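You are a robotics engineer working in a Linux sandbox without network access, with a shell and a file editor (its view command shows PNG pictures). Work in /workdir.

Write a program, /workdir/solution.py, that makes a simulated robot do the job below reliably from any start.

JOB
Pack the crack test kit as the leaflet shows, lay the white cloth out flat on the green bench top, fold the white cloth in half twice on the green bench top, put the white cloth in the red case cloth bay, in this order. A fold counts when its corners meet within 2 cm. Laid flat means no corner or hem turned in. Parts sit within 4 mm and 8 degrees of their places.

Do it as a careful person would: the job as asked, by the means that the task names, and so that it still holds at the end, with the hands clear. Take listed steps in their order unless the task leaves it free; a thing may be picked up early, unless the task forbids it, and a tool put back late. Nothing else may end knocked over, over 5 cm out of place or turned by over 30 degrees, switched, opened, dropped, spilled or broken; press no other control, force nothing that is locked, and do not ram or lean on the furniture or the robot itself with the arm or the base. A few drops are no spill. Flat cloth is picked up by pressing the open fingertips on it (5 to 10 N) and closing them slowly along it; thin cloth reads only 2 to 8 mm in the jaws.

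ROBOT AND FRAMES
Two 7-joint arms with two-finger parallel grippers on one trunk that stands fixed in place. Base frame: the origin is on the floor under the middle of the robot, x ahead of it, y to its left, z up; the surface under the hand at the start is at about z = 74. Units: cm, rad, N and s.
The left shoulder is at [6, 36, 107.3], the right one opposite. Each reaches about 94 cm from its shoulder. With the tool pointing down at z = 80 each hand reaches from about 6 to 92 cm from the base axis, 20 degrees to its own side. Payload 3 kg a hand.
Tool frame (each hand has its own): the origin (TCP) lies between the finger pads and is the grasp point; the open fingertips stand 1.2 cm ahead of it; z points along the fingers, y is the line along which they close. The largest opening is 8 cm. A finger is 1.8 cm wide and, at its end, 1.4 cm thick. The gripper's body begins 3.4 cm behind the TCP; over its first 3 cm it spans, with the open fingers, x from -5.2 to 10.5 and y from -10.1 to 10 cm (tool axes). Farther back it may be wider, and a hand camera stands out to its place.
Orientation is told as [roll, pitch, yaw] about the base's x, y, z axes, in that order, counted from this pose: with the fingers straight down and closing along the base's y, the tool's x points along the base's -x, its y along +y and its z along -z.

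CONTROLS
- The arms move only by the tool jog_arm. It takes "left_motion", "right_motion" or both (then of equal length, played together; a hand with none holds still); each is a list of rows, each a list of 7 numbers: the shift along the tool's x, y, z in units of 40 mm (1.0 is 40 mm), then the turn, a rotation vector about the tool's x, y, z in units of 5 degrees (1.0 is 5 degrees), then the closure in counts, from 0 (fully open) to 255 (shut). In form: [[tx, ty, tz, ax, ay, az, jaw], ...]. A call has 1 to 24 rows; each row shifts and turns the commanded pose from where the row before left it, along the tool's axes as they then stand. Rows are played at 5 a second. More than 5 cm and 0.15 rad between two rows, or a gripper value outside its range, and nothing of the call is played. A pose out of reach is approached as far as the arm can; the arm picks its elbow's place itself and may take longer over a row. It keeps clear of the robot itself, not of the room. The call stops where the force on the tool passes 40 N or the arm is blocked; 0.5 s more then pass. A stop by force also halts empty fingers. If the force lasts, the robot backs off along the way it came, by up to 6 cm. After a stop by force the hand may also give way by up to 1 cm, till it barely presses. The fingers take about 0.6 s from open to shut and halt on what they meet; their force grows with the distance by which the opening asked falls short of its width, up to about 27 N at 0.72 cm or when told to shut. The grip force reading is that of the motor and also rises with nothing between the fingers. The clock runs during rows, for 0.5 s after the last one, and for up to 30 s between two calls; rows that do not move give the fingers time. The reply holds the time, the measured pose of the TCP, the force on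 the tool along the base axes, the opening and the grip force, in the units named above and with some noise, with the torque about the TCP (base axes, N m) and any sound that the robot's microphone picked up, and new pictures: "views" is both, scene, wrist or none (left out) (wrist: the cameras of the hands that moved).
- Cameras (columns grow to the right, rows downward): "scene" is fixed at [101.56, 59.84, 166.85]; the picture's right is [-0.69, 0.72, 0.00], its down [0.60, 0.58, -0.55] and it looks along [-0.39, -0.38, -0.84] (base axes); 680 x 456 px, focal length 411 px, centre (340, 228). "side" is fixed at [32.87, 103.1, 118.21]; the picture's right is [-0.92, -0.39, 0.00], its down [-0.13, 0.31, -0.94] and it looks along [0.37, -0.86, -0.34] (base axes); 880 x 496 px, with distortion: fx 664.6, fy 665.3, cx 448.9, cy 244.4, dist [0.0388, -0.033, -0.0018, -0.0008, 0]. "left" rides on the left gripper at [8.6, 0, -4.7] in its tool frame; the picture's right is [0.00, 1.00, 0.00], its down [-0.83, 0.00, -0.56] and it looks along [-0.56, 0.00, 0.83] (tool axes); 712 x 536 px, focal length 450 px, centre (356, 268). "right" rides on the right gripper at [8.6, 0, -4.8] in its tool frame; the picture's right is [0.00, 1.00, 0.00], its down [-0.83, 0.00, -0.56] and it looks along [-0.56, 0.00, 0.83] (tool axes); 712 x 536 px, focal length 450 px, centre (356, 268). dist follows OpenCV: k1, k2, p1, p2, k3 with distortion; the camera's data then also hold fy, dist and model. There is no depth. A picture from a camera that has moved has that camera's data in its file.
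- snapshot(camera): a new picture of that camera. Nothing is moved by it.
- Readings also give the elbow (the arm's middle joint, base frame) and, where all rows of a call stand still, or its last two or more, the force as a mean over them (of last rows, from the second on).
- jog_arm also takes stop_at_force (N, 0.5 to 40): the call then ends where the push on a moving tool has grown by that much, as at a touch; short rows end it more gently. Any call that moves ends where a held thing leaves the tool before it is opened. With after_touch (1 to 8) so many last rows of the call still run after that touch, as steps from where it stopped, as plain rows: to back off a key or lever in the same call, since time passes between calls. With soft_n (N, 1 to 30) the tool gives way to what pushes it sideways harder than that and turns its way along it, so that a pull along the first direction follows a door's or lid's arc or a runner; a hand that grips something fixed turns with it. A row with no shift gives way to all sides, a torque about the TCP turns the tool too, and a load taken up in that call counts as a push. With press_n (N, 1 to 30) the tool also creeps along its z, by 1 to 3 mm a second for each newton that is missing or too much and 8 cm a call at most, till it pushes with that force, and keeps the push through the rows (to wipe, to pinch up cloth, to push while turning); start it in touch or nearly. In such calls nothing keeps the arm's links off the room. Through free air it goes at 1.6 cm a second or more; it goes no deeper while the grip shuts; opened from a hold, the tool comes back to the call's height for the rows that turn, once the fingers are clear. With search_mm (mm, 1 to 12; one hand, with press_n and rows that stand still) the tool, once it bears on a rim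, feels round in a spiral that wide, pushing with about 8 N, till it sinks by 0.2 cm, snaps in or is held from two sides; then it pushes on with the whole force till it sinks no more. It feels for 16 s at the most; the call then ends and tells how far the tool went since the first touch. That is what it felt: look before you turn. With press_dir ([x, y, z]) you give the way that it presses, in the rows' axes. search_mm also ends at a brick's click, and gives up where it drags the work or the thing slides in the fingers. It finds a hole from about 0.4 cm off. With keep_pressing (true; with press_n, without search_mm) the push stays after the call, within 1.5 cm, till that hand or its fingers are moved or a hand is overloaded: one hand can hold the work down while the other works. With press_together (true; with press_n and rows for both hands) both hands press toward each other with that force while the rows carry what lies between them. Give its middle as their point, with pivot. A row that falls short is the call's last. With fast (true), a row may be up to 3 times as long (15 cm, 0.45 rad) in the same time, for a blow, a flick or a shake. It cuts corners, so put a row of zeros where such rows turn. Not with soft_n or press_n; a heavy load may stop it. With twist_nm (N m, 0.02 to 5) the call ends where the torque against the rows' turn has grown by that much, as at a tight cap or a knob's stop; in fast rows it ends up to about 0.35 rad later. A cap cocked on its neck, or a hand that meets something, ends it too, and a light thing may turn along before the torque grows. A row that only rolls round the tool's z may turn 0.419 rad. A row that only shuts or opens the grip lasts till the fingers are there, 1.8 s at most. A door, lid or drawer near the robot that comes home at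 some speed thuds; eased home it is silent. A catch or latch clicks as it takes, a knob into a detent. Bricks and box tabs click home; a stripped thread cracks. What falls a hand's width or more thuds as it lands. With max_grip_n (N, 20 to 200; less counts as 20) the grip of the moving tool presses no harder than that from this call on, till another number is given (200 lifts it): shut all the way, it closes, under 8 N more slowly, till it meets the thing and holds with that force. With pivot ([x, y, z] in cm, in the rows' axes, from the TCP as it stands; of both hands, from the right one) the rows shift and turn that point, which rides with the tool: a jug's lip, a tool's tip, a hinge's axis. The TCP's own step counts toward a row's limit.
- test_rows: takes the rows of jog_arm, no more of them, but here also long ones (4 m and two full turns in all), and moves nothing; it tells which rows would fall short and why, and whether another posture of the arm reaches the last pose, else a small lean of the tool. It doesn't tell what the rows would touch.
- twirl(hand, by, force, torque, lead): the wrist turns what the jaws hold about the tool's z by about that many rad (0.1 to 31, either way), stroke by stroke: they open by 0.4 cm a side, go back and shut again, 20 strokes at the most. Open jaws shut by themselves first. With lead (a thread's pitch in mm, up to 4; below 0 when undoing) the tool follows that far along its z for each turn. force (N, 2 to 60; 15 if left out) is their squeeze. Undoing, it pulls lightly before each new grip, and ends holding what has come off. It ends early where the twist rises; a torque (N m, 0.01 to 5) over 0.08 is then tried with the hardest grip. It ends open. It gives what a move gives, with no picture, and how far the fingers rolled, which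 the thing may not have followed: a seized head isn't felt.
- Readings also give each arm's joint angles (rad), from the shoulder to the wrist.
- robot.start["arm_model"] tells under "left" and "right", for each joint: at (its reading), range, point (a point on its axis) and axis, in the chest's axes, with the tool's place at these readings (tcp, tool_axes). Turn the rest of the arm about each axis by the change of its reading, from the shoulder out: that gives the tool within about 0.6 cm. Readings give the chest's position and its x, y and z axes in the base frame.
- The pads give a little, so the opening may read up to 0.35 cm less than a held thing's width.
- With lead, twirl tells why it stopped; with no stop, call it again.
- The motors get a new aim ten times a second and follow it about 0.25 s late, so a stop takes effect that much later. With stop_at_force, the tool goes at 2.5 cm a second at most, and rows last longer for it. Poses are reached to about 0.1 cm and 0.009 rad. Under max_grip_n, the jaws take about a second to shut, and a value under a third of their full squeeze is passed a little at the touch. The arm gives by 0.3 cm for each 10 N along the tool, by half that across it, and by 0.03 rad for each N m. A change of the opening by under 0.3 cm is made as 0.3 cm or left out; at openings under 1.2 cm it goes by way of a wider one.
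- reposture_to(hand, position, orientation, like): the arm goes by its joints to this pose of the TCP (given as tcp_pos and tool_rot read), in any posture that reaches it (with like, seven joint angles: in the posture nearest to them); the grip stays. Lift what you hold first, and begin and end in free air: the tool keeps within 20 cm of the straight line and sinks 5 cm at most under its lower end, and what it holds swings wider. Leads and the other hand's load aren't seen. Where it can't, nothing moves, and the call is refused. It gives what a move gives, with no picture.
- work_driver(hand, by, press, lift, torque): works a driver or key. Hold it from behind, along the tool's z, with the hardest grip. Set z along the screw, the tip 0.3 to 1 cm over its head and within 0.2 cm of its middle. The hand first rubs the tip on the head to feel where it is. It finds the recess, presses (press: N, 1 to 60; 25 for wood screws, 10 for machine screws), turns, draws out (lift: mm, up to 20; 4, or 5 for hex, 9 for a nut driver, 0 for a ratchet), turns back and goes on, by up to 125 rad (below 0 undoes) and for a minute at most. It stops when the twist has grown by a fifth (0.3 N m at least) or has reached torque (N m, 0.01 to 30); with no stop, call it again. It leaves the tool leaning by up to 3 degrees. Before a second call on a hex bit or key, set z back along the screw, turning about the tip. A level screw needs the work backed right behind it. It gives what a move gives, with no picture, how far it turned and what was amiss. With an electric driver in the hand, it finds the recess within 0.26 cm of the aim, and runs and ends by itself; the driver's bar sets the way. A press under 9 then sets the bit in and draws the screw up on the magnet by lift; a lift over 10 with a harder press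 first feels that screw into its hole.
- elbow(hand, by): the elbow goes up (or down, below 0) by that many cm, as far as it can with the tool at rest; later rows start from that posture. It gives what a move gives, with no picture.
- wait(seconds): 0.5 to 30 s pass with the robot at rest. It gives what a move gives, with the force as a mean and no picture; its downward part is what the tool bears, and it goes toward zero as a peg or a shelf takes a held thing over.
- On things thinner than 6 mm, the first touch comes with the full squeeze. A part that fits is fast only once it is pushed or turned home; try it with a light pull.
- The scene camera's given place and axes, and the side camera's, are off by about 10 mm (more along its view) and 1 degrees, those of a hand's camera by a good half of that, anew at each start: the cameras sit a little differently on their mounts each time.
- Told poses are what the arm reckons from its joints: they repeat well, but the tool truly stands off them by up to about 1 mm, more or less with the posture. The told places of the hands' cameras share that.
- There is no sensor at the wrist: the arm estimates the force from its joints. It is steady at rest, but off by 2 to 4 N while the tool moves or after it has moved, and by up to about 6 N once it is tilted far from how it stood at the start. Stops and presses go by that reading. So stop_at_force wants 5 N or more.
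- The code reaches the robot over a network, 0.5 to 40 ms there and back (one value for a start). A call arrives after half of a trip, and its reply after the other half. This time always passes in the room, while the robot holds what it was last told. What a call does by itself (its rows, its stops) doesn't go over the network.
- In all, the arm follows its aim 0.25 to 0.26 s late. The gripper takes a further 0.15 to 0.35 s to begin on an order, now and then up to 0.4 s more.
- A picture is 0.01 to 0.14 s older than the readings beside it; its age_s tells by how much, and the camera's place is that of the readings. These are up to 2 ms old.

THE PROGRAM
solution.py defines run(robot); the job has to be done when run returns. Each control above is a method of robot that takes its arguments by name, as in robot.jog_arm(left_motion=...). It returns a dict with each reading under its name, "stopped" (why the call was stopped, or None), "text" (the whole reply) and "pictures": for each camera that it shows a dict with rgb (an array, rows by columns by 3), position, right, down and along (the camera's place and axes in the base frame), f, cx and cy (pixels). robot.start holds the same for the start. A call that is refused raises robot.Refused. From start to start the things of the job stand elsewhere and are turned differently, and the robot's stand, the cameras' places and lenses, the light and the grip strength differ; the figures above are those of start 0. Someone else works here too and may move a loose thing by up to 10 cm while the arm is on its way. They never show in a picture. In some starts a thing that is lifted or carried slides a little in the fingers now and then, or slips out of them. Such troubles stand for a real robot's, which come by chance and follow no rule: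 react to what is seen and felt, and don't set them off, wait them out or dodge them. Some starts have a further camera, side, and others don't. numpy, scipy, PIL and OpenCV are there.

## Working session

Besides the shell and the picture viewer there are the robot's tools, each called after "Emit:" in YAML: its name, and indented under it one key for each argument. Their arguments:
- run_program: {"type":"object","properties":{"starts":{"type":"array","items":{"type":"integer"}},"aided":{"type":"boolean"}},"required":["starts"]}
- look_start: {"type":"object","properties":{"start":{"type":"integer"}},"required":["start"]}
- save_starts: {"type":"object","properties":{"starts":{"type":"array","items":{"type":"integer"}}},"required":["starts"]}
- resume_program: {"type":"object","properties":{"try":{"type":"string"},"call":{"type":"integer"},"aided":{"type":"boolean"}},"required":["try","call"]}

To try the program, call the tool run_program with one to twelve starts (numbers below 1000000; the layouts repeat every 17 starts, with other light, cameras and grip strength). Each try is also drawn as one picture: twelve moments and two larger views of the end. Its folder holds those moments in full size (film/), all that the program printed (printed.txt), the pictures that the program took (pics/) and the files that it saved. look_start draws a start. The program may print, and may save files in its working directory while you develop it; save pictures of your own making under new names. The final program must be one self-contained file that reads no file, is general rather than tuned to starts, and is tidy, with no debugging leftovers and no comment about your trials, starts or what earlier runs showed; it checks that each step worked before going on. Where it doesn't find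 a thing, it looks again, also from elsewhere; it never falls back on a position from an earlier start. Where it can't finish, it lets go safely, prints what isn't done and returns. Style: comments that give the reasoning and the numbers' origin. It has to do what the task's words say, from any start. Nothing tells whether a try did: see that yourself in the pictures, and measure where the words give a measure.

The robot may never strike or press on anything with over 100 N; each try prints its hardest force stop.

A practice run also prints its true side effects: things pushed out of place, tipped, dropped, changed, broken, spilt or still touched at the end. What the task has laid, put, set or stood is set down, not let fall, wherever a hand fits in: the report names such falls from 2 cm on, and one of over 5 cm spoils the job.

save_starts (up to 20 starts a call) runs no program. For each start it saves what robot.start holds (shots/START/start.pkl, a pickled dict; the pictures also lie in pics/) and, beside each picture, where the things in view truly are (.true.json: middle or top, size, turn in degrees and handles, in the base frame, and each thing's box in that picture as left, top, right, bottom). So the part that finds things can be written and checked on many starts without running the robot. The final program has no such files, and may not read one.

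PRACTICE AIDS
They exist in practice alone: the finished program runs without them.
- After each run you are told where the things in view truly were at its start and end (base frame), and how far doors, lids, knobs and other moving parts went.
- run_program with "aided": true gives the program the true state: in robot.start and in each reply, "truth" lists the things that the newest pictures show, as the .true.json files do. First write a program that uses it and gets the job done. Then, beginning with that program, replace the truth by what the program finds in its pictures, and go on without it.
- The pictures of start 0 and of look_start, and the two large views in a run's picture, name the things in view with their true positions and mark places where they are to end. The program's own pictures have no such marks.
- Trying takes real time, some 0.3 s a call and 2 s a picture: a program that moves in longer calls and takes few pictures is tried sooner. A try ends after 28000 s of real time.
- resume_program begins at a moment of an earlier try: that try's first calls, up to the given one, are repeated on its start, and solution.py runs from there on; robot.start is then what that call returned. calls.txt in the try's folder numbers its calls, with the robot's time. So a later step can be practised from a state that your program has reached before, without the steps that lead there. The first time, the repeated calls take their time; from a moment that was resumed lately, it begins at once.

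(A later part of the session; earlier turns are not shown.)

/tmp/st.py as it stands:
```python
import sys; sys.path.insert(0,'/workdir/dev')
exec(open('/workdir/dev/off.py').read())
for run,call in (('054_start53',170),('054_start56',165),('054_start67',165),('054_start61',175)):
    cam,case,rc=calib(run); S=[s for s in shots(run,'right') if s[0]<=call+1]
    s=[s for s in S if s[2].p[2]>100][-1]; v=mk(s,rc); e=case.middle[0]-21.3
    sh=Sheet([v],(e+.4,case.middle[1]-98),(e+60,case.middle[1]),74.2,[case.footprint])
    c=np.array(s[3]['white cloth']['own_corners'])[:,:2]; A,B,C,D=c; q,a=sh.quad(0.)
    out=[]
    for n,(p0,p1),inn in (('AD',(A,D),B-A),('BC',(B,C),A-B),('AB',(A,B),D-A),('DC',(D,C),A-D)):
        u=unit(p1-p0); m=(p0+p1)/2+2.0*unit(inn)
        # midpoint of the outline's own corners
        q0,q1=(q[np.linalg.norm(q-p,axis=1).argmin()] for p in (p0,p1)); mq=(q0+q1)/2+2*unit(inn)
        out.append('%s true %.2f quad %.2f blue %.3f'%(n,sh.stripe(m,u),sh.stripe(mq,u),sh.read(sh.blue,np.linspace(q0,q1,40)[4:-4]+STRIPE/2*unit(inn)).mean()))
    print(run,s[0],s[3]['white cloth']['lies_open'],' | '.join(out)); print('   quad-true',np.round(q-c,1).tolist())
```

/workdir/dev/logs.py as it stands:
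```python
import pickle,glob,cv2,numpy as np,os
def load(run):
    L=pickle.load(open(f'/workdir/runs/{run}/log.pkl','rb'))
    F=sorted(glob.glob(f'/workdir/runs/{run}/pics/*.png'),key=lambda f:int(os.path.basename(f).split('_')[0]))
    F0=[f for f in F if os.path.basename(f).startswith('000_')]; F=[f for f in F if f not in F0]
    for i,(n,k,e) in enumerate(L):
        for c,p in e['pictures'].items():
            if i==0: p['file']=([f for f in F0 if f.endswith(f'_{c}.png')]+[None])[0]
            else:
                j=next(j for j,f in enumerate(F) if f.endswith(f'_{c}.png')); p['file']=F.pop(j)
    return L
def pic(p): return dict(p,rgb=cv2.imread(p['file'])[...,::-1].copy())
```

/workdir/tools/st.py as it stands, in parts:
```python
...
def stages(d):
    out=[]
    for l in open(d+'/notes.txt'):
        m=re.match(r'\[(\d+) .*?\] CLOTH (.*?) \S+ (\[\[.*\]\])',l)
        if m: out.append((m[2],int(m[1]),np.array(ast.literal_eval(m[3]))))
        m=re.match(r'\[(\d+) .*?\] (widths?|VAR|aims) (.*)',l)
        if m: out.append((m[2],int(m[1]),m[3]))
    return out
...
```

```bash
cd /workdir && cat tools/st.py && python3 tools/st.py 061
```

```text
"""st.py run: corners relative to the mean at each stage"""
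import sys,glob,re,ast,numpy as np
run=sys.argv[1]; only=sys.argv[2].split(',') if len(sys.argv)>2 else None
def stages(d):
    out=[]
    for l in open(d+'/notes.txt'):
        m=re.match(r'\[(\d+) .*?\] CLOTH (.*?) \S+ (\[\[.*\]\])',l)
        if m: out.append((m[2],int(m[1]),np.array(ast.literal_eval(m[3]))))
        m=re.match(r'\[(\d+) .*?\] (widths?|VAR|aims) (.*)',l)
        if m: out.append((m[2],int(m[1]),m[3]))
    return out
f=lambda v:'('+' '.join('%4.1f'%x for x in v)+')'
if __name__=='__main__':
  for d in sorted(glob.glob('/workdir/runs/%s_start*'%run)):
    if only and d.split('start')[1] not in only: continue
    S=stages(d); print(d.split('start')[1], open(d+'/printed.txt').read().strip().split('\n')[-1][:11]); fold=1
    for tag,n,c in S:
        if tag.startswith('width'): print('     w',c,end='')
        if isinstance(c,str) or tag in('seen','flat','pinched','turned'): continue
        A,B,C,D=c
        if fold==1 and tag in('hanging','strip'): print('  %3d %-9s A-D'%(n,tag),f(A-D),'B-C',f(B-C),end='\n' if tag=='strip' else '')
        elif fold==2 and tag=='before': print('  %3d %-9s A-D'%(n,tag),f(A-D),'B-C',f(B-C),'len %.1f %.1f'%(np.linalg.norm(A-B),np.linalg.norm(D-C)),end='')
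        elif fold==2:
            m=c.mean(0); R=np.eye(3)
            if tag.startswith('bay') or tag=='dropped': R=np.array([[0,1,0],[-1,0,0],[0,0,1]])
            print(('\n' if tag=='hanging' else '')+'  %3d %-10s'%(n,tag),' '.join(k+f((R@(c[i]-m))[[2,1] if tag=='hanging' else [0,1]]) for k,i in zip('ADCB',(0,3,2,1))),'%.1f'%max(np.linalg.norm((a-b)[:3]) for a in c for b in c),end='\n' if tag!='bay pinch' else '')
        if tag=='strip': fold=2
102 b0.0 f0.5 p
     w 0.24 0.24  198 hanging   A-D (-1.0 -0.9 -2.5) B-C (-0.9 -0.6  0.1)  205 strip     A-D (-2.5 -1.0  0.0) B-C (-0.2 -0.5  0.2)
  218 before    A-D ( 0.9 -2.6  0.0) B-C ( 0.6 -0.2  0.2) len 37.5 37.9     w 0.39 0.51
  227 hanging    A( 0.3 -0.7) D(-2.2  2.6) C( 0.9 -0.4) B( 1.0 -1.4) 5.2
  234 square     A( 0.0 -0.9) D(-2.4  2.7) C( 1.2 -0.5) B( 1.1 -1.2) 5.2
  252 bay pinch  A( 0.3 -1.0) D(-2.1  2.6) C( 0.9 -0.4) B( 0.8 -1.1) 4.6     w 0.96  255 bay landed A( 1.4 -2.0) D(-1.6  2.8) C( 0.3 -0.2) B(-0.0 -0.7) 5.7
  261 bay        A( 1.4 -2.0) D(-1.6  2.8) C( 0.3 -0.2) B(-0.0 -0.7) 5.7
103 b0.3 f0.5 p
     w 0.23 0.23  212 hanging   A-D (-1.3 -0.8 -2.5) B-C (-0.7 -0.4  0.1)  219 strip     A-D (-2.5 -0.7  0.0) B-C (-0.2 -0.4  0.1)
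  232 before    A-D ( 0.6 -2.5  0.0) B-C ( 0.5 -0.2  0.2) len 37.5 37.7     w 0.38 0.67
  241 hanging    A(-0.2 -0.8) D(-2.3  2.6) C( 1.2 -0.6) B( 1.4 -1.1) 6.2
  248 square     A(-0.3 -0.8) D(-2.4  2.6) C( 1.4 -0.8) B( 1.4 -1.2) 5.4
  266 bay pinch  A(-0.2 -0.6) D(-2.4  2.6) C( 1.4 -0.8) B( 1.2 -1.2) 5.2     w 0.35  269 bay landed A( 0.0 -0.9) D(-1.9  2.5) C( 1.2 -0.8) B( 0.7 -0.9) 4.5
  275 bay        A( 0.1 -0.9) D(-1.9  2.5) C( 1.2 -0.8) B( 0.8 -0.9) 4.5
104 b0.3 f0.5 p
     w 0.24 0.24  180 hanging   A-D (-1.6  0.6  1.1) B-C (-1.0  0.8 -0.2)  187 strip     A-D ( 1.2  0.7  0.0) B-C (-0.4  0.8  0.2)
  200 before    A-D (-0.6  1.1  0.0) B-C (-0.9 -0.3  0.2) len 37.2 37.4     w 0.59 0.45
  209 hanging    A(-0.7  1.2) D(-0.4  0.4) C(-0.3 -0.5) B( 1.5 -1.2) 3.7
  216 square     A(-0.9  0.6) D(-0.3  0.2) C(-0.1 -0.2) B( 1.4 -0.6) 2.6
  234 bay pinch  A(-0.2  0.8) D(-0.6  0.2) C(-0.3 -0.2) B( 1.2 -0.7) 2.1     w 0.24  237 bay landed A( 0.7  0.6) D(-0.5  0.9) C(-0.6 -0.3) B( 0.5 -1.0) 2.3
  243 dropped    A( 0.7  0.6) D(-0.5  0.9) C(-0.5 -0.3) B( 0.5 -1.0) 2.3
  254 dropped    A( 1.2 -0.5) D(-0.7  1.2) C(-0.7 -0.1) B( 0.3 -0.7) 2.5
  265 dropped    A( 1.7 -1.3) D(-0.3  0.1) C(-1.2  1.0) B(-0.2  0.3) 3.7
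105 b0.3 f0.5 p
     w 0.22 0.24  205 hanging   A-D (-1.3  0.5  1.0) B-C (-0.3  0.9  0.0)  212 strip     A-D ( 1.0  0.6  0.0) B-C (-0.4  1.0  0.3)
  225 before    A-D (-0.5  1.0  0.0) B-C (-1.0 -0.4  0.3) len 37.2 37.6     w 0.33 0.55
  235 hanging    A( 0.3  0.3) D(-0.5  0.7) C(-0.6 -0.5) B( 0.8 -0.5) 3.3
  242 square     A(-0.3  0.1) D(-0.7  0.4) C(-0.3 -0.1) B( 1.4 -0.4) 2.2
  260 bay pinch  A(-0.1  0.1) D(-0.6  0.4) C(-0.4 -0.1) B( 1.2 -0.4) 2.1     w 0.33  263 bay landed A( 0.4 -0.2) D( 0.2  0.2) C(-1.0  0.1) B( 0.2 -0.1) 1.5
  269 bay        A( 0.4 -0.2) D( 0.2  0.2) C(-1.0  0.1) B( 0.2 -0.1) 1.5
107 b0.0 f2.5 p
     w 0.23 0.23  192 hanging   A-D (-1.6 -1.2 -2.6) B-C (-1.2 -0.8  0.1)  199 strip     A-D (-2.9 -1.3 -0.1) B-C (-0.1 -0.7  0.1)
  212 before    A-D ( 1.1 -3.0 -0.2) B-C ( 0.6 -0.1  0.2) len 37.3 38.0     w 0.38 0.42
  221 hanging    A( 0.7 -1.2) D(-1.4  1.8) C(-0.7  0.2) B( 1.3 -0.8) 4.9
  228 square     A( 0.2 -1.2) D(-1.9  2.2) C(-0.1  0.0) B( 1.6 -1.1) 4.9
  246 bay pinch  A( 0.9 -1.4) D(-1.6  2.0) C(-0.5  0.2) B( 1.1 -0.9) 4.3     w 0.34  249 bay landed A( 1.7 -1.9) D(-0.9  1.8) C(-0.4  0.1) B(-0.4 -0.1) 4.7
  255 bay        A( 1.7 -1.9) D(-0.9  1.8) C(-0.4  0.1) B(-0.4 -0.1) 4.7
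110 b0.3 f2.5 p
     w 0.22 0.22  218 hanging   A-D (-1.6  1.0  1.2) B-C (-0.5  1.0 -0.3)  225 strip     A-D ( 1.0  1.1  0.0) B-C (-0.5  0.9  0.1)
  238 before    A-D (-0.9  1.1  0.0) B-C (-1.0 -0.4  0.2) len 37.3 37.3     w 0.34 0.78
  247 hanging    A( 0.0  0.2) D(-0.4  0.2) C(-0.6  0.1) B( 0.9 -0.5) 2.7
  254 square     A(-0.3 -0.2) D(-0.5  0.0) C(-0.3  0.4) B( 1.2 -0.3) 1.8
  272 bay pinch  A(-0.1 -0.1) D(-0.3  0.1) C(-0.4  0.5) B( 0.9 -0.4) 1.6     w 0.34  275 bay landed A( 0.4 -0.0) D( 0.2  0.3) C(-0.4  0.1) B(-0.2 -0.3) 1.0
  281 bay        A( 0.4 -0.0) D( 0.2  0.3) C(-0.4  0.1) B(-0.2 -0.3) 1.0
112 b0.0 f0.5 p
     w 0.23 0.24  206 hanging   A-D (-1.3  0.4  1.1) B-C (-1.7  0.9  0.3)  213 strip     A-D ( 1.1  0.6  0.0) B-C (-0.4  1.0  0.3)
  226 before    A-D (-0.5  1.2  0.1) B-C (-1.1 -0.4  0.3) len 37.3 37.8     w 0.34 0.39
  236 hanging    A( 1.0 -0.9) D( 0.5 -0.9) C(-1.2  1.5) B(-0.2  0.1) 3.3
  243 square     A(-2.3 -1.0) D(-2.7 -0.8) C(-3.7  1.2) B( 8.7  0.5) 12.4
  261 bay pinch  A(-2.1 -1.0) D(-2.5 -0.9) C(-3.7  1.1) B( 8.3  0.8) 12.0     w 0.34  264 bay landed A( 0.8 -0.8) D( 1.0 -0.7) C(-1.8  0.8) B(-0.1  0.6) 3.2
  270 bay        A( 0.9 -0.8) D( 1.1 -0.7) C(-1.8  0.8) B(-0.1  0.6) 3.3
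113 b0.3 f0.5 p
     w 0.25 0.25  226 hanging   A-D (-0.9  1.1  1.0) B-C (-1.1  1.2 -0.1)  233 strip     A-D ( 0.8  1.1 -0.4) B-C (-0.3  1.3  0.2)
  246 before    A-D (-0.9  0.8 -0.4) B-C (-1.3 -0.3  0.3) len 37.4 37.7     w 0.38 0.41
  255 hanging    A( 0.6 -0.6) D( 0.0 -0.2) C(-0.7  0.3) B( 0.0  0.4) 2.8
  262 square     A( 0.2 -1.0) D(-0.4 -0.4) C(-0.6  0.8) B( 0.8  0.4) 2.1
  280 bay pinch  A( 0.6 -1.0) D(-0.4 -0.4) C(-0.8  0.8) B( 0.6  0.5) 2.3     w 0.25  283 bay landed A( 1.0 -1.6) D(-0.6 -0.2) C(-0.9  1.0) B( 0.4  0.8) 3.2
  289 bay        A( 1.0 -1.6) D(-0.6 -0.2) C(-0.9  1.0) B( 0.4  0.8) 3.2
115 b0.0 f2.5 p
     w 0.22 0.22  190 hanging   A-D (-1.4  0.8  1.2) B-C (-1.3  1.0  0.0)  197 strip     A-D ( 1.1  0.7  0.0) B-C (-0.4  0.9  0.3)
  210 before    A-D (-0.7  1.1  0.1) B-C (-0.9 -0.4  0.3) len 37.3 37.4     w 0.34 0.46
  220 hanging    A( 1.3 -0.9) D( 0.1 -0.7) C(-1.2  1.1) B(-0.2  0.4) 3.2
  227 square     A( 0.7 -1.2) D(-0.2 -0.9) C(-1.0  1.6) B( 0.4  0.4) 3.2
  245 bay pinch  A( 1.4 -1.3) D(-0.1 -0.6) C(-1.3  1.5) B( 0.1  0.5) 3.9     w 0.22  248 bay landed A( 2.1 -2.2) D( 0.1 -0.4) C(-1.7  1.8) B(-0.5  0.9) 5.5
  254 bay        A( 2.1 -2.2) D( 0.1 -0.4) C(-1.7  1.8) B(-0.5  0.9) 5.5
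116 b0.0 f0.5 p
     w 0.26 0.26  168 hanging   A-D (-0.9 -0.1  0.8) B-C (-0.9  0.6  0.0)  175 strip     A-D ( 0.7  0.0  0.2) B-C (-0.3  0.8  0.2)
  188 before    A-D ( 0.1  0.7  0.2) B-C (-0.8 -0.2  0.2) len 37.0 37.8     w 0.58 0.42
  198 hanging    A( 1.1 -0.6) D( 0.4 -0.4) C(-1.2  0.7) B(-0.3  0.3) 3.2
  206 square     A( 0.5 -0.3) D(-0.0  0.0) C(-1.0  0.7) B( 0.6 -0.4) 1.9
  224 bay pinch  A( 0.8 -0.3) D( 0.2 -0.0) C(-1.2  0.8) B( 0.3 -0.3) 2.3     w 0.38  227 bay landed A( 1.3 -0.6) D( 0.8 -0.1) C(-1.7  0.8) B(-0.3 -0.0) 3.3
  233 bay        A( 1.3 -0.6) D( 0.8 -0.1) C(-1.7  0.8) B(-0.3 -0.0) 3.3
117 b0.3 f2.5 p
     w 0.25 0.25  174 hanging   A-D (-1.5  0.9  1.4) B-C (-0.9  1.0 -0.4)  181 strip     A-D ( 1.2  0.8  0.0) B-C (-0.6  1.0  0.2)
  194 before    A-D (-0.7  1.2  0.0) B-C (-0.9 -0.5  0.3) len 37.2 37.3     w 0.62 0.58
  203 hanging    A( 0.5 -0.2) D(-0.7  0.7) C(-0.7  0.2) B( 0.8 -0.8) 2.9
  210 square     A(-0.0 -0.4) D(-0.6  0.1) C(-0.3  0.6) B( 1.0 -0.4) 1.7
  228 bay pinch  A( 0.5 -0.6) D(-0.8  0.2) C(-0.5  0.7) B( 0.8 -0.3) 1.7     w 0.22  231 bay landed A( 3.1 -2.9) D(-1.4  1.5) C(-1.1  1.2) B(-0.7  0.3) 6.8
  237 dropped    A( 3.1 -3.0) D(-1.4  1.5) C(-1.1  1.2) B(-0.7  0.3) 6.8
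  248 dropped    A( 3.7 -3.0) D(-1.4  1.6) C(-1.3  1.2) B(-1.1  0.3) 7.2
  259 dropped    A( 4.0 -3.0) D(-1.4  1.6) C(-1.4  1.2) B(-1.1  0.2) 7.3
118 b0.3 f2.5 p
     w 0.23 0.23  201 hanging   A-D (-2.3  0.5  1.2) B-C (-1.1  1.1  0.0)  208 strip     A-D ( 1.1  0.5  0.0) B-C (-0.4  1.0  0.3)
  221 before    A-D (-0.4  1.1  0.0) B-C (-1.0 -0.3  0.3) len 37.2 37.7     w 0.34 0.38
  230 hanging    A( 0.7 -1.0) D( 0.2 -1.0) C(-1.0  1.3) B( 0.2  0.8) 3.0
  237 square     A( 0.2 -1.1) D(-0.2 -0.9) C(-0.6  1.4) B( 0.6  0.6) 2.8
  255 bay pinch  A( 0.6 -1.0) D( 0.1 -0.9) C(-1.0  1.4) B( 0.3  0.5) 2.9     w 0.34  258 bay landed A( 0.7 -1.3) D( 0.6 -0.9) C(-0.7  1.3) B(-0.6  0.8) 3.0
  264 bay        A( 0.7 -1.3) D( 0.6 -0.9) C(-0.7  1.3) B(-0.6  0.8) 3.0
```

```bash
cd /workdir && cat dev/m5_place.py && cat dev/m3_vision.py
```

```text
# ---------------------------------------------------------------- the workplace

PARKED = {"left": Pose(np.array([36.0, 52.0, 110.0])), "right": Pose(np.array([36.0, -52.0, 110.0]))}
# The joints there with the elbow up; the arms are mirror images, so one list does for both.
PARKED_JOINTS = [-0.49, -0.85, 0.0, 2.6, 0.0, 1.4, -0.49]
# Where the hand camera looks, from the case's middle, and with which heading.
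CASE_VIEWS = [((4, -2), 1.2), ((4, -2), -0.2), ((4, -4), -1.6), ((10, -6), -3.0)]
PART_VIEWS = [((15, -32), -3.3), ((-8, -32), -3.1), ((0, -32), -1.5)]
FURTHER_VIEWS = [[((0, -5), -1.0), ((12, -22), -0.3), ((-5, -48), -1.0)], [((18, -45), -0.6), ((-5, 20), 0.0), ((-8, -25), 0.3)]]
FOUND = 0.5
# Until the parts are found, anything as tall as a can may stand anywhere.
ANYWHERE = [Column(np.array([65.0, 0.0]), BENCH_Z + 15.5, (45.0, 80.0))]


class Workplace:
    """The robot, and what it has seen of the bench."""

    def __init__(self, robot):
        self.robot, self.arms = robot, Arms(robot)
        self.cameras = {hand: Camera() for hand in HANDS}
        self.case, self.near_edge, self.pockets = None, None, {}
        self.parts, self.overview = {}, []
        self.leaflet = []
        self.unknown = ANYWHERE
        self.doing = 0

    def obstacles(self, without=None):
        parts = [part.column for name, part in self.parts.items() if name != without]
        return parts + self.leaflet + self.unknown + (self.case.columns if self.case else [])

    def travel(self, hand, goal, load=None, without=None, margin=3.0):
        """Takes a hand to a pose through free air. Returns why it stopped, or None."""
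        return self.arms.move(hand, *route(hand, self.arms.aim[hand], goal, self.obstacles(without), load, margin), turn=0.145)

    def park(self, hand):
        arms = self.arms
        stuck = np.linalg.norm(arms.aim[hand].p - PARKED[hand].p) > 3 and self.travel(hand, PARKED[hand])
        if stuck:
            arms.move(hand, arms.aim[hand].at_height(PARKED[hand].p[2]))
        if stuck or arms.twist(hand) > 0.4:
            arms.reposture(hand, PARKED[hand], PARKED_JOINTS)

    def go(self, hand, goal):
        """The same for an empty hand that works alone; the other one makes way first."""
        self.park(OTHER[hand])
        stopped = FELL_SHORT if self.arms.twist(hand) > 1.25 else self.travel(hand, goal)
        if stopped != FELL_SHORT:
            return stopped
        self.park(hand)
        return self.travel(hand, goal)

    def look(self, hand):
        picture = self.robot.snapshot(camera=hand)["pictures"][hand]
        return View(picture, self.cameras[hand], self.arms.measured(hand).but(gap=self.arms.width(hand)))

    def look_at(self, hand, xy, distance, yaw):
        poses = [looking(hand, xy, distance + farther, yaw) for farther in (0, 4, 8, 12)]
        self.go(hand, poses[np.argmax(np.minimum(Postures(hand, poses).clearance(self.obstacles()), 3.0))])
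        return self.look(hand)

    def find_case(self):
        """Finds the case, and calibrates the left camera on it. Returns the views."""
        for xy in [(50, 26), (62, 26), (50, 10), (50, 42), (55, -5)]:
            views = [self.look_at("left", xy, 48, 0.0)]
            case, support = search_case(views)
            if support > 0.35:
                views += [self.look_at("left", case.xy(offset), 39, yaw) for offset, yaw in CASE_VIEWS]
                case, support = calibrate(views, case, (1.0, 1.0, 0.05), self.parts.values())
                if support > 0.6:
                    self.case = case
                    return views
        raise Unfinished("the case is not to be seen")

    def follow_case(self):
        """Finds the case again, as it may have been moved; what is packed has gone along. Returns the views."""
        views = [self.look_at("left", self.case.xy((2, -2)), 44, yaw) for yaw in (0.0, -1.0)]
        case, support = self.case.fitted(views, self.parts.values())
        if support < 0.6:
            case, support = search_case(views)
        if support < 0.4:
            raise Unfinished("the case is not to be seen")
        self.case = case
        self.parts = {name: self.home(part.kind) if part.sunk else part for name, part in self.parts.items()}
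        return views

    def calibrate_right_camera(self):
        for distance in (44, 50):
            views = [self.look_at("right", self.case.xy((3, -5)), distance, yaw) for yaw in (0.4, 1.4)]
            if calibrate(views, self.case, (0, 0, 0), self.parts.values())[1] > 0.85:
                return

    def survey(self):
        """Finds everything but the cloth."""
        views = self.find_case()
        self.read_tags(views)
        self.leaflet = search_leaflet(views, self.case)[0]
        self.calibrate_right_camera()
        self.find_parts(KINDS)
        self.leaflet, score = search_leaflet(views + self.overview, self.case)
        if score < FOUND:
            self.leaflet = [Column(self.case.xy((32, 4)), BENCH_Z + 26.5, (12.0, 30.0))]
        self.near_edge, score = search_near_edge(views + self.overview, self.case)
        if score < FOUND:
            raise Unfinished("the bench's near edge is not to be seen")

    def read_tags(self, views):
        """Each can belongs in the pocket that is tagged with its colour."""
        spots = np.array([at(self.case.xy(tag), Case.CAN_FOAM) for tag in Case.TAGS])[:, None] + lattice([0], [-1, 0, 1], [0])
        colours = ("blue", "red", "white")
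        shares = agreement(views, lambda eye: [(colour, spots) for colour in colours])
        self.pockets = {colour + " can": Case.CAN_POCKETS[share.argmax()] for colour, share in zip(colours, shares)}
        if len(set(self.pockets.values())) < 3:
            raise Unfinished("the pockets' tags cannot be told apart")
        self.pockets.update(Case.SMALL_POCKETS)

    def home(self, kind):
        """The part as it is to sit in its pocket."""
        pocket = self.pockets[kind.name]
        rim = Case.CAN_FOAM if pocket in Case.CAN_POCKETS else Case.LOW_FOAM
        return Part(kind, at(self.case.xy(pocket), Case.FLOOR), turn_z(self.case.yaw), rim - Case.FLOOR)

    def others(self, kind):
        return [part for name, part in self.parts.items() if name != kind.name]

    def resting_places(self):
        """Points, 0.4 cm apart, of the bench and of the case's floor and foam."""
        xy = self.case.middle + lattice(np.arange(-22, 41, 0.4), np.arange(-70, 36, 0.4))
        places = np.c_[xy, np.full(len(xy), BENCH_Z)]
        places[self.case.footprint.distance(places) < 0, 2] = Case.FLOOR
        for foam in self.case.columns[-2:]:
            places[foam.distance(places) < 0, 2] = foam.top
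        return places

    def find_parts(self, kinds):
        """Finds these parts, on the bench at first, then in the case too and from further places."""
        for kind in kinds:
            self.parts.pop(kind.name, None)
        self.overview, self.unknown, places = [], ANYWHERE, self.resting_places()
        for round_, spots in enumerate([PART_VIEWS] + FURTHER_VIEWS):
            self.overview += [self.look_at("left", self.case.xy(offset), 48, yaw) for offset, yaw in spots]
            for kind in kinds:
                if kind.name not in self.parts:
                    self._find_part(kind, places if round_ else places[places[:, 2] == BENCH_Z], round_ > 0)
            if len(self.parts) == len(KINDS):
                self.unknown = []
                return
        raise Unfinished("not to be seen: " + ", ".join(kind.name for kind in kinds if kind.name not in self.parts))

    def _find_part(self, kind, places, thorough):
        best = None, 0.0
        for attitude in attitudes(kind):
            if best[1] < 0.8:
                best = max(best, search_part(kind, self.overview, places, attitude, self.others(kind)), key=lambda found: found[1])
        if best[1] > (FOUND if thorough else 0.65):
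            self.parts[kind.name] = best[0]


# ---------------------------------------------------------------- pictures

# Colours as ranges of (red - green, blue - green, brightness), in logarithms and counted from the
# bench top in the same picture, which takes out the light's and the camera's cast.
ANY = (-9.0, 9.0)
COLOURS = {"bench": ((-0.16, 0.12), (-0.14, 0.11), (-0.85, 0.5)),
           "red": ((0.75, 9.0), (-0.2, 9.0), ANY),
           "blue": ((-9.0, 0.4), (0.36, 9.0), ANY),
           "yellow": (ANY, (-9.0, -0.6), ANY),
           "wood": ((0.33, 0.8), (-0.55, -0.04), (-0.8, 0.7)),
           "white": ((0.13, 0.45), (0.0, 0.36), (-0.2, 9.0)),
           "dark": ((0.05, 0.5), (-0.05, 0.45), (-9.0, -0.2)),
           "glossy": ((0.03, 0.5), (-0.08, 0.45), (-9.0, 0.6))}
# How the logarithms of red, green and blue change from any background to a thing of that colour.
HINTS = {"red": (1, -1, 0), "blue": (-1, 0, 1), "yellow": (0.5, 0.5, -1), "wood": (1, 0, -1), "white": (0.7, 0, 0.3),
         "dark": (-0.2, -0.6, -0.2), "glossy": (-0.2, -0.6, -0.2), None: (0, 0, 0)}


class Camera:
    """What is learnt about a hand's camera: how it sits off its told place (shift and turn, in its
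    own axes), and the colour in which it sees the bench."""

    def __init__(self):
        self.mount = np.zeros(6)
        self.bench = None


class View:
    """One picture, with the pose of the hand that took it."""

    def __init__(self, picture, camera, hand_pose):
        self.picture, self.camera, self.hand_pose = picture, camera, hand_pose
        self.sharp = cv2.GaussianBlur(picture["rgb"].astype(np.float32), (0, 0), 0.7)
        red, green, blue = np.moveaxis(np.log(cv2.GaussianBlur(self.sharp, (0, 0), 0.9) + 4), -1, 0)
        tones = np.stack([red - green, blue - green, (red + green + blue) / 3], -1)
        greenish = (tones[..., 0] < -0.08) & (tones[..., 1] < 0.02) & (tones[..., 1] > -0.6)
        if greenish.mean() > 0.08 or camera.bench is None:
            camera.bench = np.median(tones[greenish] if greenish.any() else tones[0], axis=0)
        self.tones = tones - camera.bench
        self.maps = {"free": self._beside_fingers()}

    def _beside_fingers(self):
        free = np.zeros(self.sharp.shape[:2], np.uint8)
        free[3:-3, 3:-3] = 1
        pose = self.hand_pose
        for finger in finger_points(pose.gap).reshape(2, 2, -1, 3).swapaxes(0, 1):
            corners = self.project(pose.p + finger.reshape(-1, 3) @ pose.axes.T)
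            hull = cv2.convexHull(np.clip(corners, -3000, 3000).astype(np.int32))
            cv2.fillConvexPoly(free, hull, 0)
            cv2.polylines(free, [hull], True, 0, 50)
        return free.astype(np.float32)

    def frame(self, mount=None):
        mount = self.camera.mount if mount is None else mount
        axes = np.array([self.picture[name] for name in ("right", "down", "along")]).T
        return self.picture["position"] + axes @ mount[:3], axes @ Rotation.from_rotvec(mount[3:]).as_matrix()

    @property
    def eye(self):
        return self.frame()[0]

    def project(self, points, mount=None):
        eye, axes = self.frame(mount)
        local = (points - eye) @ axes
        centre = np.array([self.picture["cx"], self.picture["cy"]]) - 0.5
        return self.picture["f"] * local[..., :2] / np.maximum(local[..., 2:], 0.1) + centre

    def map(self, colour):
        """How far each pixel has that colour, from 0 to 1."""
        if colour not in self.maps:
            low, high = np.array(COLOURS[colour], np.float32).T
            inside = np.minimum(self.tones - low, high - self.tones) / np.float32([0.08, 0.08, 0.2])
            self.maps[colour] = np.clip(inside.min(-1) + 0.5, 0, 1) * self.maps["free"]
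        return self.maps[colour]

    def read(self, pixels, colour):
        column, row = (np.clip(np.rint(pixels[..., i]), 0, self.sharp.shape[1 - i] - 1).astype(int) for i in (0, 1))
        return self.map(colour)[row, column]

    def snap(self, edges, reach, mount=None):
        """For the points of a model's edges, the picture's edges within reach cm across them.
        Returns their pixels, the normals, which points are in view and which have found an edge."""
        pixels = self.project(edges.points, mount)
        normals = unit(self.project(edges.points + 0.01 * edges.tangents, mount) - pixels)[:, ::-1] * [-1, 1]
        normals *= np.where(dot(normals, self.project(edges.inside, mount) - pixels) < 0, -1, 1)[:, None]
        reach = np.clip(reach * self.picture["f"] / np.linalg.norm(edges.points - self.eye, axis=1), 1.5, 30.0)[:, None]
        offsets = np.arange(-reach.max() - 2.5, reach.max() + 2.51, 0.25)
        line = np.clip(pixels[:, None] + normals[:, None] * offsets[:, None], -9, 9999).astype(np.float32)
        profile = cv2.remap(self.sharp, line[..., 0], line[..., 1], cv2.INTER_CUBIC, borderMode=cv2.BORDER_REPLICATE)
        slope, offsets = np.linalg.norm(profile[:, 9:-5] - profile[:, 5:-9], axis=2), offsets[8:-8]
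        before, here, after = slope[:, :-2], slope[:, 1:-1], slope[:, 2:]
        step = np.log((np.maximum(profile[:, 16:], 0) + 4) / (np.maximum(profile[:, :-16], 0) + 4))
        fitting = (dot(step, edges.hints[:, None]) > 0.08) | ~edges.hints.any(1)[:, None]
        # A slope of 4 grey levels a pixel stands out of the grain; of two edges the nearer is preferred.
        merit = fitting * (here > 4) * (here >= np.maximum(before, after)) * np.sqrt(here) * np.maximum(1.3 - (offsets / reach) ** 2, 0)
        best = np.arange(len(pixels)), merit.argmax(1)
        shift = offsets[best[1]] + 0.125 * (before - after)[best] / np.minimum((before - 2 * here + after)[best], -1e-3)
        in_view = self.read(pixels, "free") > 0
        return pixels + normals * shift[:, None], normals, in_view, in_view & (merit[best] > 0)


@dataclass(frozen=True)
class Edges:
    """Points on a model's edges with the way the edge runs, a point on the thing's side of it,
    how the colour changes toward that side (see HINTS), and whether the edge shows at all."""
    points: np.ndarray
    tangents: np.ndarray
    inside: np.ndarray
    hints: np.ndarray
    shown: np.ndarray

    @staticmethod
    def of(curves):
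        """From a list of (points, tangents, inside, colour, shown)."""
        rows = [np.broadcast_arrays(points, tangents, inside, HINTS[colour], shown) for points, tangents, inside, colour, shown in curves]
        *vectors, shown = (np.vstack(column) for column in zip(*rows))
        return Edges(*vectors, shown[:, 0])

    def placed(self, origin, axes):
        return replace(self, points=origin + self.points @ axes.T, tangents=self.tangents @ axes.T, inside=origin + self.inside @ axes.T)


def behind(parts, points, eye):
    """Which points the parts hide from the eye."""
    hidden = np.zeros(len(points), bool)
    for part in parts:
        rays, to_balls = unit(points - eye), part.balls - eye
        depth = rays @ to_balls.T
        near = dot(to_balls, to_balls) - depth ** 2 < (part.kind.radius + 0.3) ** 2
        hidden |= (near & (depth < np.linalg.norm(points - eye, axis=1)[:, None] + 1)).any(1)
    return hidden


def agreement(views, spots):
    """For many candidate places at once, how far groups of spots have their colours, over all views.
    spots(eye) gives [(colour, points), ...] with the points as candidates x spots x 3."""
    hits = seen = 0
    for view in views:
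        groups = [(colour, view.project(points)) for colour, points in spots(view.eye)]
        hits = hits + np.array([view.read(pixels, colour).mean(-1) for colour, pixels in groups])
        seen = seen + np.array([view.read(pixels, "free").mean(-1) for _, pixels in groups])
    return hits / np.maximum(seen, 0.5)


def fit_edges(views, model, spread, reaches, screens=(), mount=lambda x: None):
    """Fits the corrections x of a thing, model(x), to the pictures. spread is how far each may be off
    (0 fixes it), reaches how far edges are sought in each round, screens are parts that may hide it.
    Returns x and the support: the share of its edges in view that lie on an edge of the picture."""
    spread = np.array(spread, float)
    x = np.zeros(len(spread))
    for reach in reaches:
        found, expected = [], 0
        for view in views:
            own = model(x * spread).own_edges(view.eye)
            edges = own.placed(*model(x * spread).frame)
            pixels, normals, in_view, hit = view.snap(edges, reach, mount(x * spread))
            shown = edges.shown & ~behind(screens, edges.points, view.eye)
            found.append((view, own.points[hit & shown], pixels[hit & shown], normals[hit & shown]))
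            expected += (in_view & shown).sum()

        def misses(x):
            origin, axes = model(x * spread).frame
            return np.concatenate([dot(view.project(origin + points @ axes.T, mount(x * spread)) - pixels, normals)
                                   for view, points, pixels, normals in found])

        x = least_squares(lambda x: np.r_[misses(x), x], x, loss="cauchy", f_scale=max(0.7, 8 * reach), max_nfev=15).x
    return x * spread, (np.abs(misses(x)) < 1.8).sum() / max(expected, 16)
```

```bash
cd /workdir && cat > /tmp/p.py <<'E'
import sys,glob,numpy as np
sys.argv=['x','061']; sys.path.insert(0,'tools')
from st import *
np.set_printoptions(precision=2,suppress=True,linewidth=200)
for d in sorted(glob.glob('/workdir/runs/061_start*')):
    S=stages(d); k=[i for i,s in enumerate(S) if s[0]=='strip'][0]; S=S[k:]
    g=lambda t:[s for s in S if s[0]==t][-1 if t in('before','pinched','aims','widths') else 0][2]
    b,p,h,q=g('before'),g('pinched'),g('hanging'),g('square')
    u=(b[1]+b[2]-b[0]-b[3])[:2]; u/=np.linalg.norm(u); v=np.array([-u[1],u[0]]); R=np.array([u,v])
    dd=(p-b)[:,:2]@R.T
    sk=lambda c:((c[1]+c[2]-c[0]-c[3])/2)
    print(d[-3:],g('widths'),'move A',dd[0],'D',dd[3],'C',dd[2],'B',dd[1],'| lat %.2f along %.2f'%(sk(dd)[1],dd[:,0].mean()*2),'| hang',sk(h)[[2,1]],'sq',sk(q)[:2], 'n',[s[1] for s in S if s[0]=='pinched'])
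E
python3 /tmp/p.py; cat tools/shot.py
```

```text
102 0.39 0.51 move A [ 3.83 -0.4 ] D [ 3.53 -0.41] C [-3.98 -0.41] B [-4.17 -0.62] | lat -0.11 along -0.40 | hang [ 1.9  -1.85] sq [ 2.35 -1.75] n [225]
103 0.38 0.67 move A [ 4.03 -0.49] D [ 3.73 -0.51] C [-3.68 -0.39] B [-3.78 -0.5 ] | lat 0.06 along 0.15 | hang [ 2.55 -1.8 ] sq [ 2.75 -1.9 ] n [239]
104 0.59 0.45 move A [ 4.32 -0.23] D [ 4.62 -0.22] C [-3.59 -0.22] B [-4.18 -0.46] | lat -0.12 along 0.59 | hang [ 1.15 -1.65] sq [ 1.25 -0.8 ] n [207]
105 0.33 0.55 move A [ 3.82 -0.29] D [3.71 0.01] C [-3.68 -0.41] B [-4.08 -0.43] | lat -0.28 along -0.12 | hang [ 0.2 -1. ] sq [ 1.05 -0.5 ] n [232]
107 0.38 0.42 move A [ 4.03 -0.37] D [ 3.42 -0.2 ] C [-3.31  0.01] B [-4.38 -0.45] | lat 0.07 along -0.12 | hang [ 0.65 -0.5 ] sq [ 1.6  -1.05] n [219]
110 0.34 0.78 move A [3.6  0.08] D [3.7  0.18] C [-3.45  0.93] B [-3.54  0.73] | lat 0.70 along 0.15 | hang [ 0.35 -0.4 ] sq [0.85 0.15] n [245]
112 0.34 0.39 move A [ 3.51 -0.02] D [3.4  0.17] C [-3.02  0.35] B [-3.22  0.34] | lat 0.27 along 0.33 | hang [-1.4  1.7] sq [5.   1.75] n [233]
113 0.38 0.41 move A [ 3.71 -0.11] D [3.5  0.18] C [-3.61  0.01] B [-3.51  0.02] | lat -0.02 along 0.05 | hang [-0.65  0.75] sq [0.1 1.3] n [253]
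115 0.34 0.46 move A [3.39 0.19] D [3.29 0.28] C [-2.94  0.64] B [-3.03  0.53] | lat 0.35 along 0.36 | hang [-1.4   1.55] sq [-0.55  2.  ] n [217]
116 0.58 0.42 move A [ 3.53 -0.1 ] D [ 3.73 -0.08] C [-3.34  0.12] B [-3.24  0.13] | lat 0.21 along 0.35 | hang [-1.5  1. ] sq [-0.45  0.3 ] n [195]
117 0.62 0.58 move A [3.7  0.12] D [3.7  0.12] C [-3.7  -0.12] B [-3.99 -0.24] | lat -0.31 along -0.15 | hang [ 0.15 -0.5 ] sq [0.65 0.25] n [201]
118 0.34 0.38 move A [ 3.82 -0.29] D [ 4.02 -0.18] C [-3.68  1.3 ] B [-3.57  1.2 ] | lat 1.48 along 0.29 | hang [-0.85  2.05] sq [0. 2.] n [228]
"""shot.py out cols scale run:call ... -> montage of the pictures of these calls, prints cloth truth"""
import sys; sys.path.insert(0,'/workdir/dev')
from logs import *
out,cols,scale=sys.argv[1],int(sys.argv[2]),float(sys.argv[3]); ims=[]; cache={}
for a in sys.argv[4:]:
    r,cs=a.split(':')
    if r not in cache: cache[r]=load(os.path.basename(glob.glob('/workdir/runs/'+r.replace('_','_start'))[0]))
    L=cache[r]
    for c in cs.split(','):
        i=int(c)
        while i>0 and not L[i][2]['pictures']: i-=1
        for p in L[i][2]['pictures'].values():
            im=cv2.resize(cv2.imread(p['file']),(int(712*scale),int(536*scale)),interpolation=cv2.INTER_AREA); cv2.putText(im,'%s:%d'%(r,i),(3,14),0,.5,(0,255,255),1); ims.append(im)
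        if os.environ.get('T'):
            for t in L[i][2].get('truth') or []:
                if t['name'].endswith(os.environ['T']): print(r,i,t.get('own_corners') or t['centre'],t.get('lies_open',t.get('tilt')),t.get('top_z',''))
ims+=[ims[0]*0]*(-len(ims)%cols)
cv2.imwrite(out,np.vstack([np.hstack(ims[i:i+cols]) for i in range(0,len(ims),cols)]))
```

```bash
cd /workdir && python3 tools/shot.py view/a.png 4 0.55 061_105:231,232 061_110:244,245 061_117:200,201 061_116:194,195 061_112:232,233 061_115:216,217 061_118:227,228 061_113:252,253
```

```text
(no output)
```

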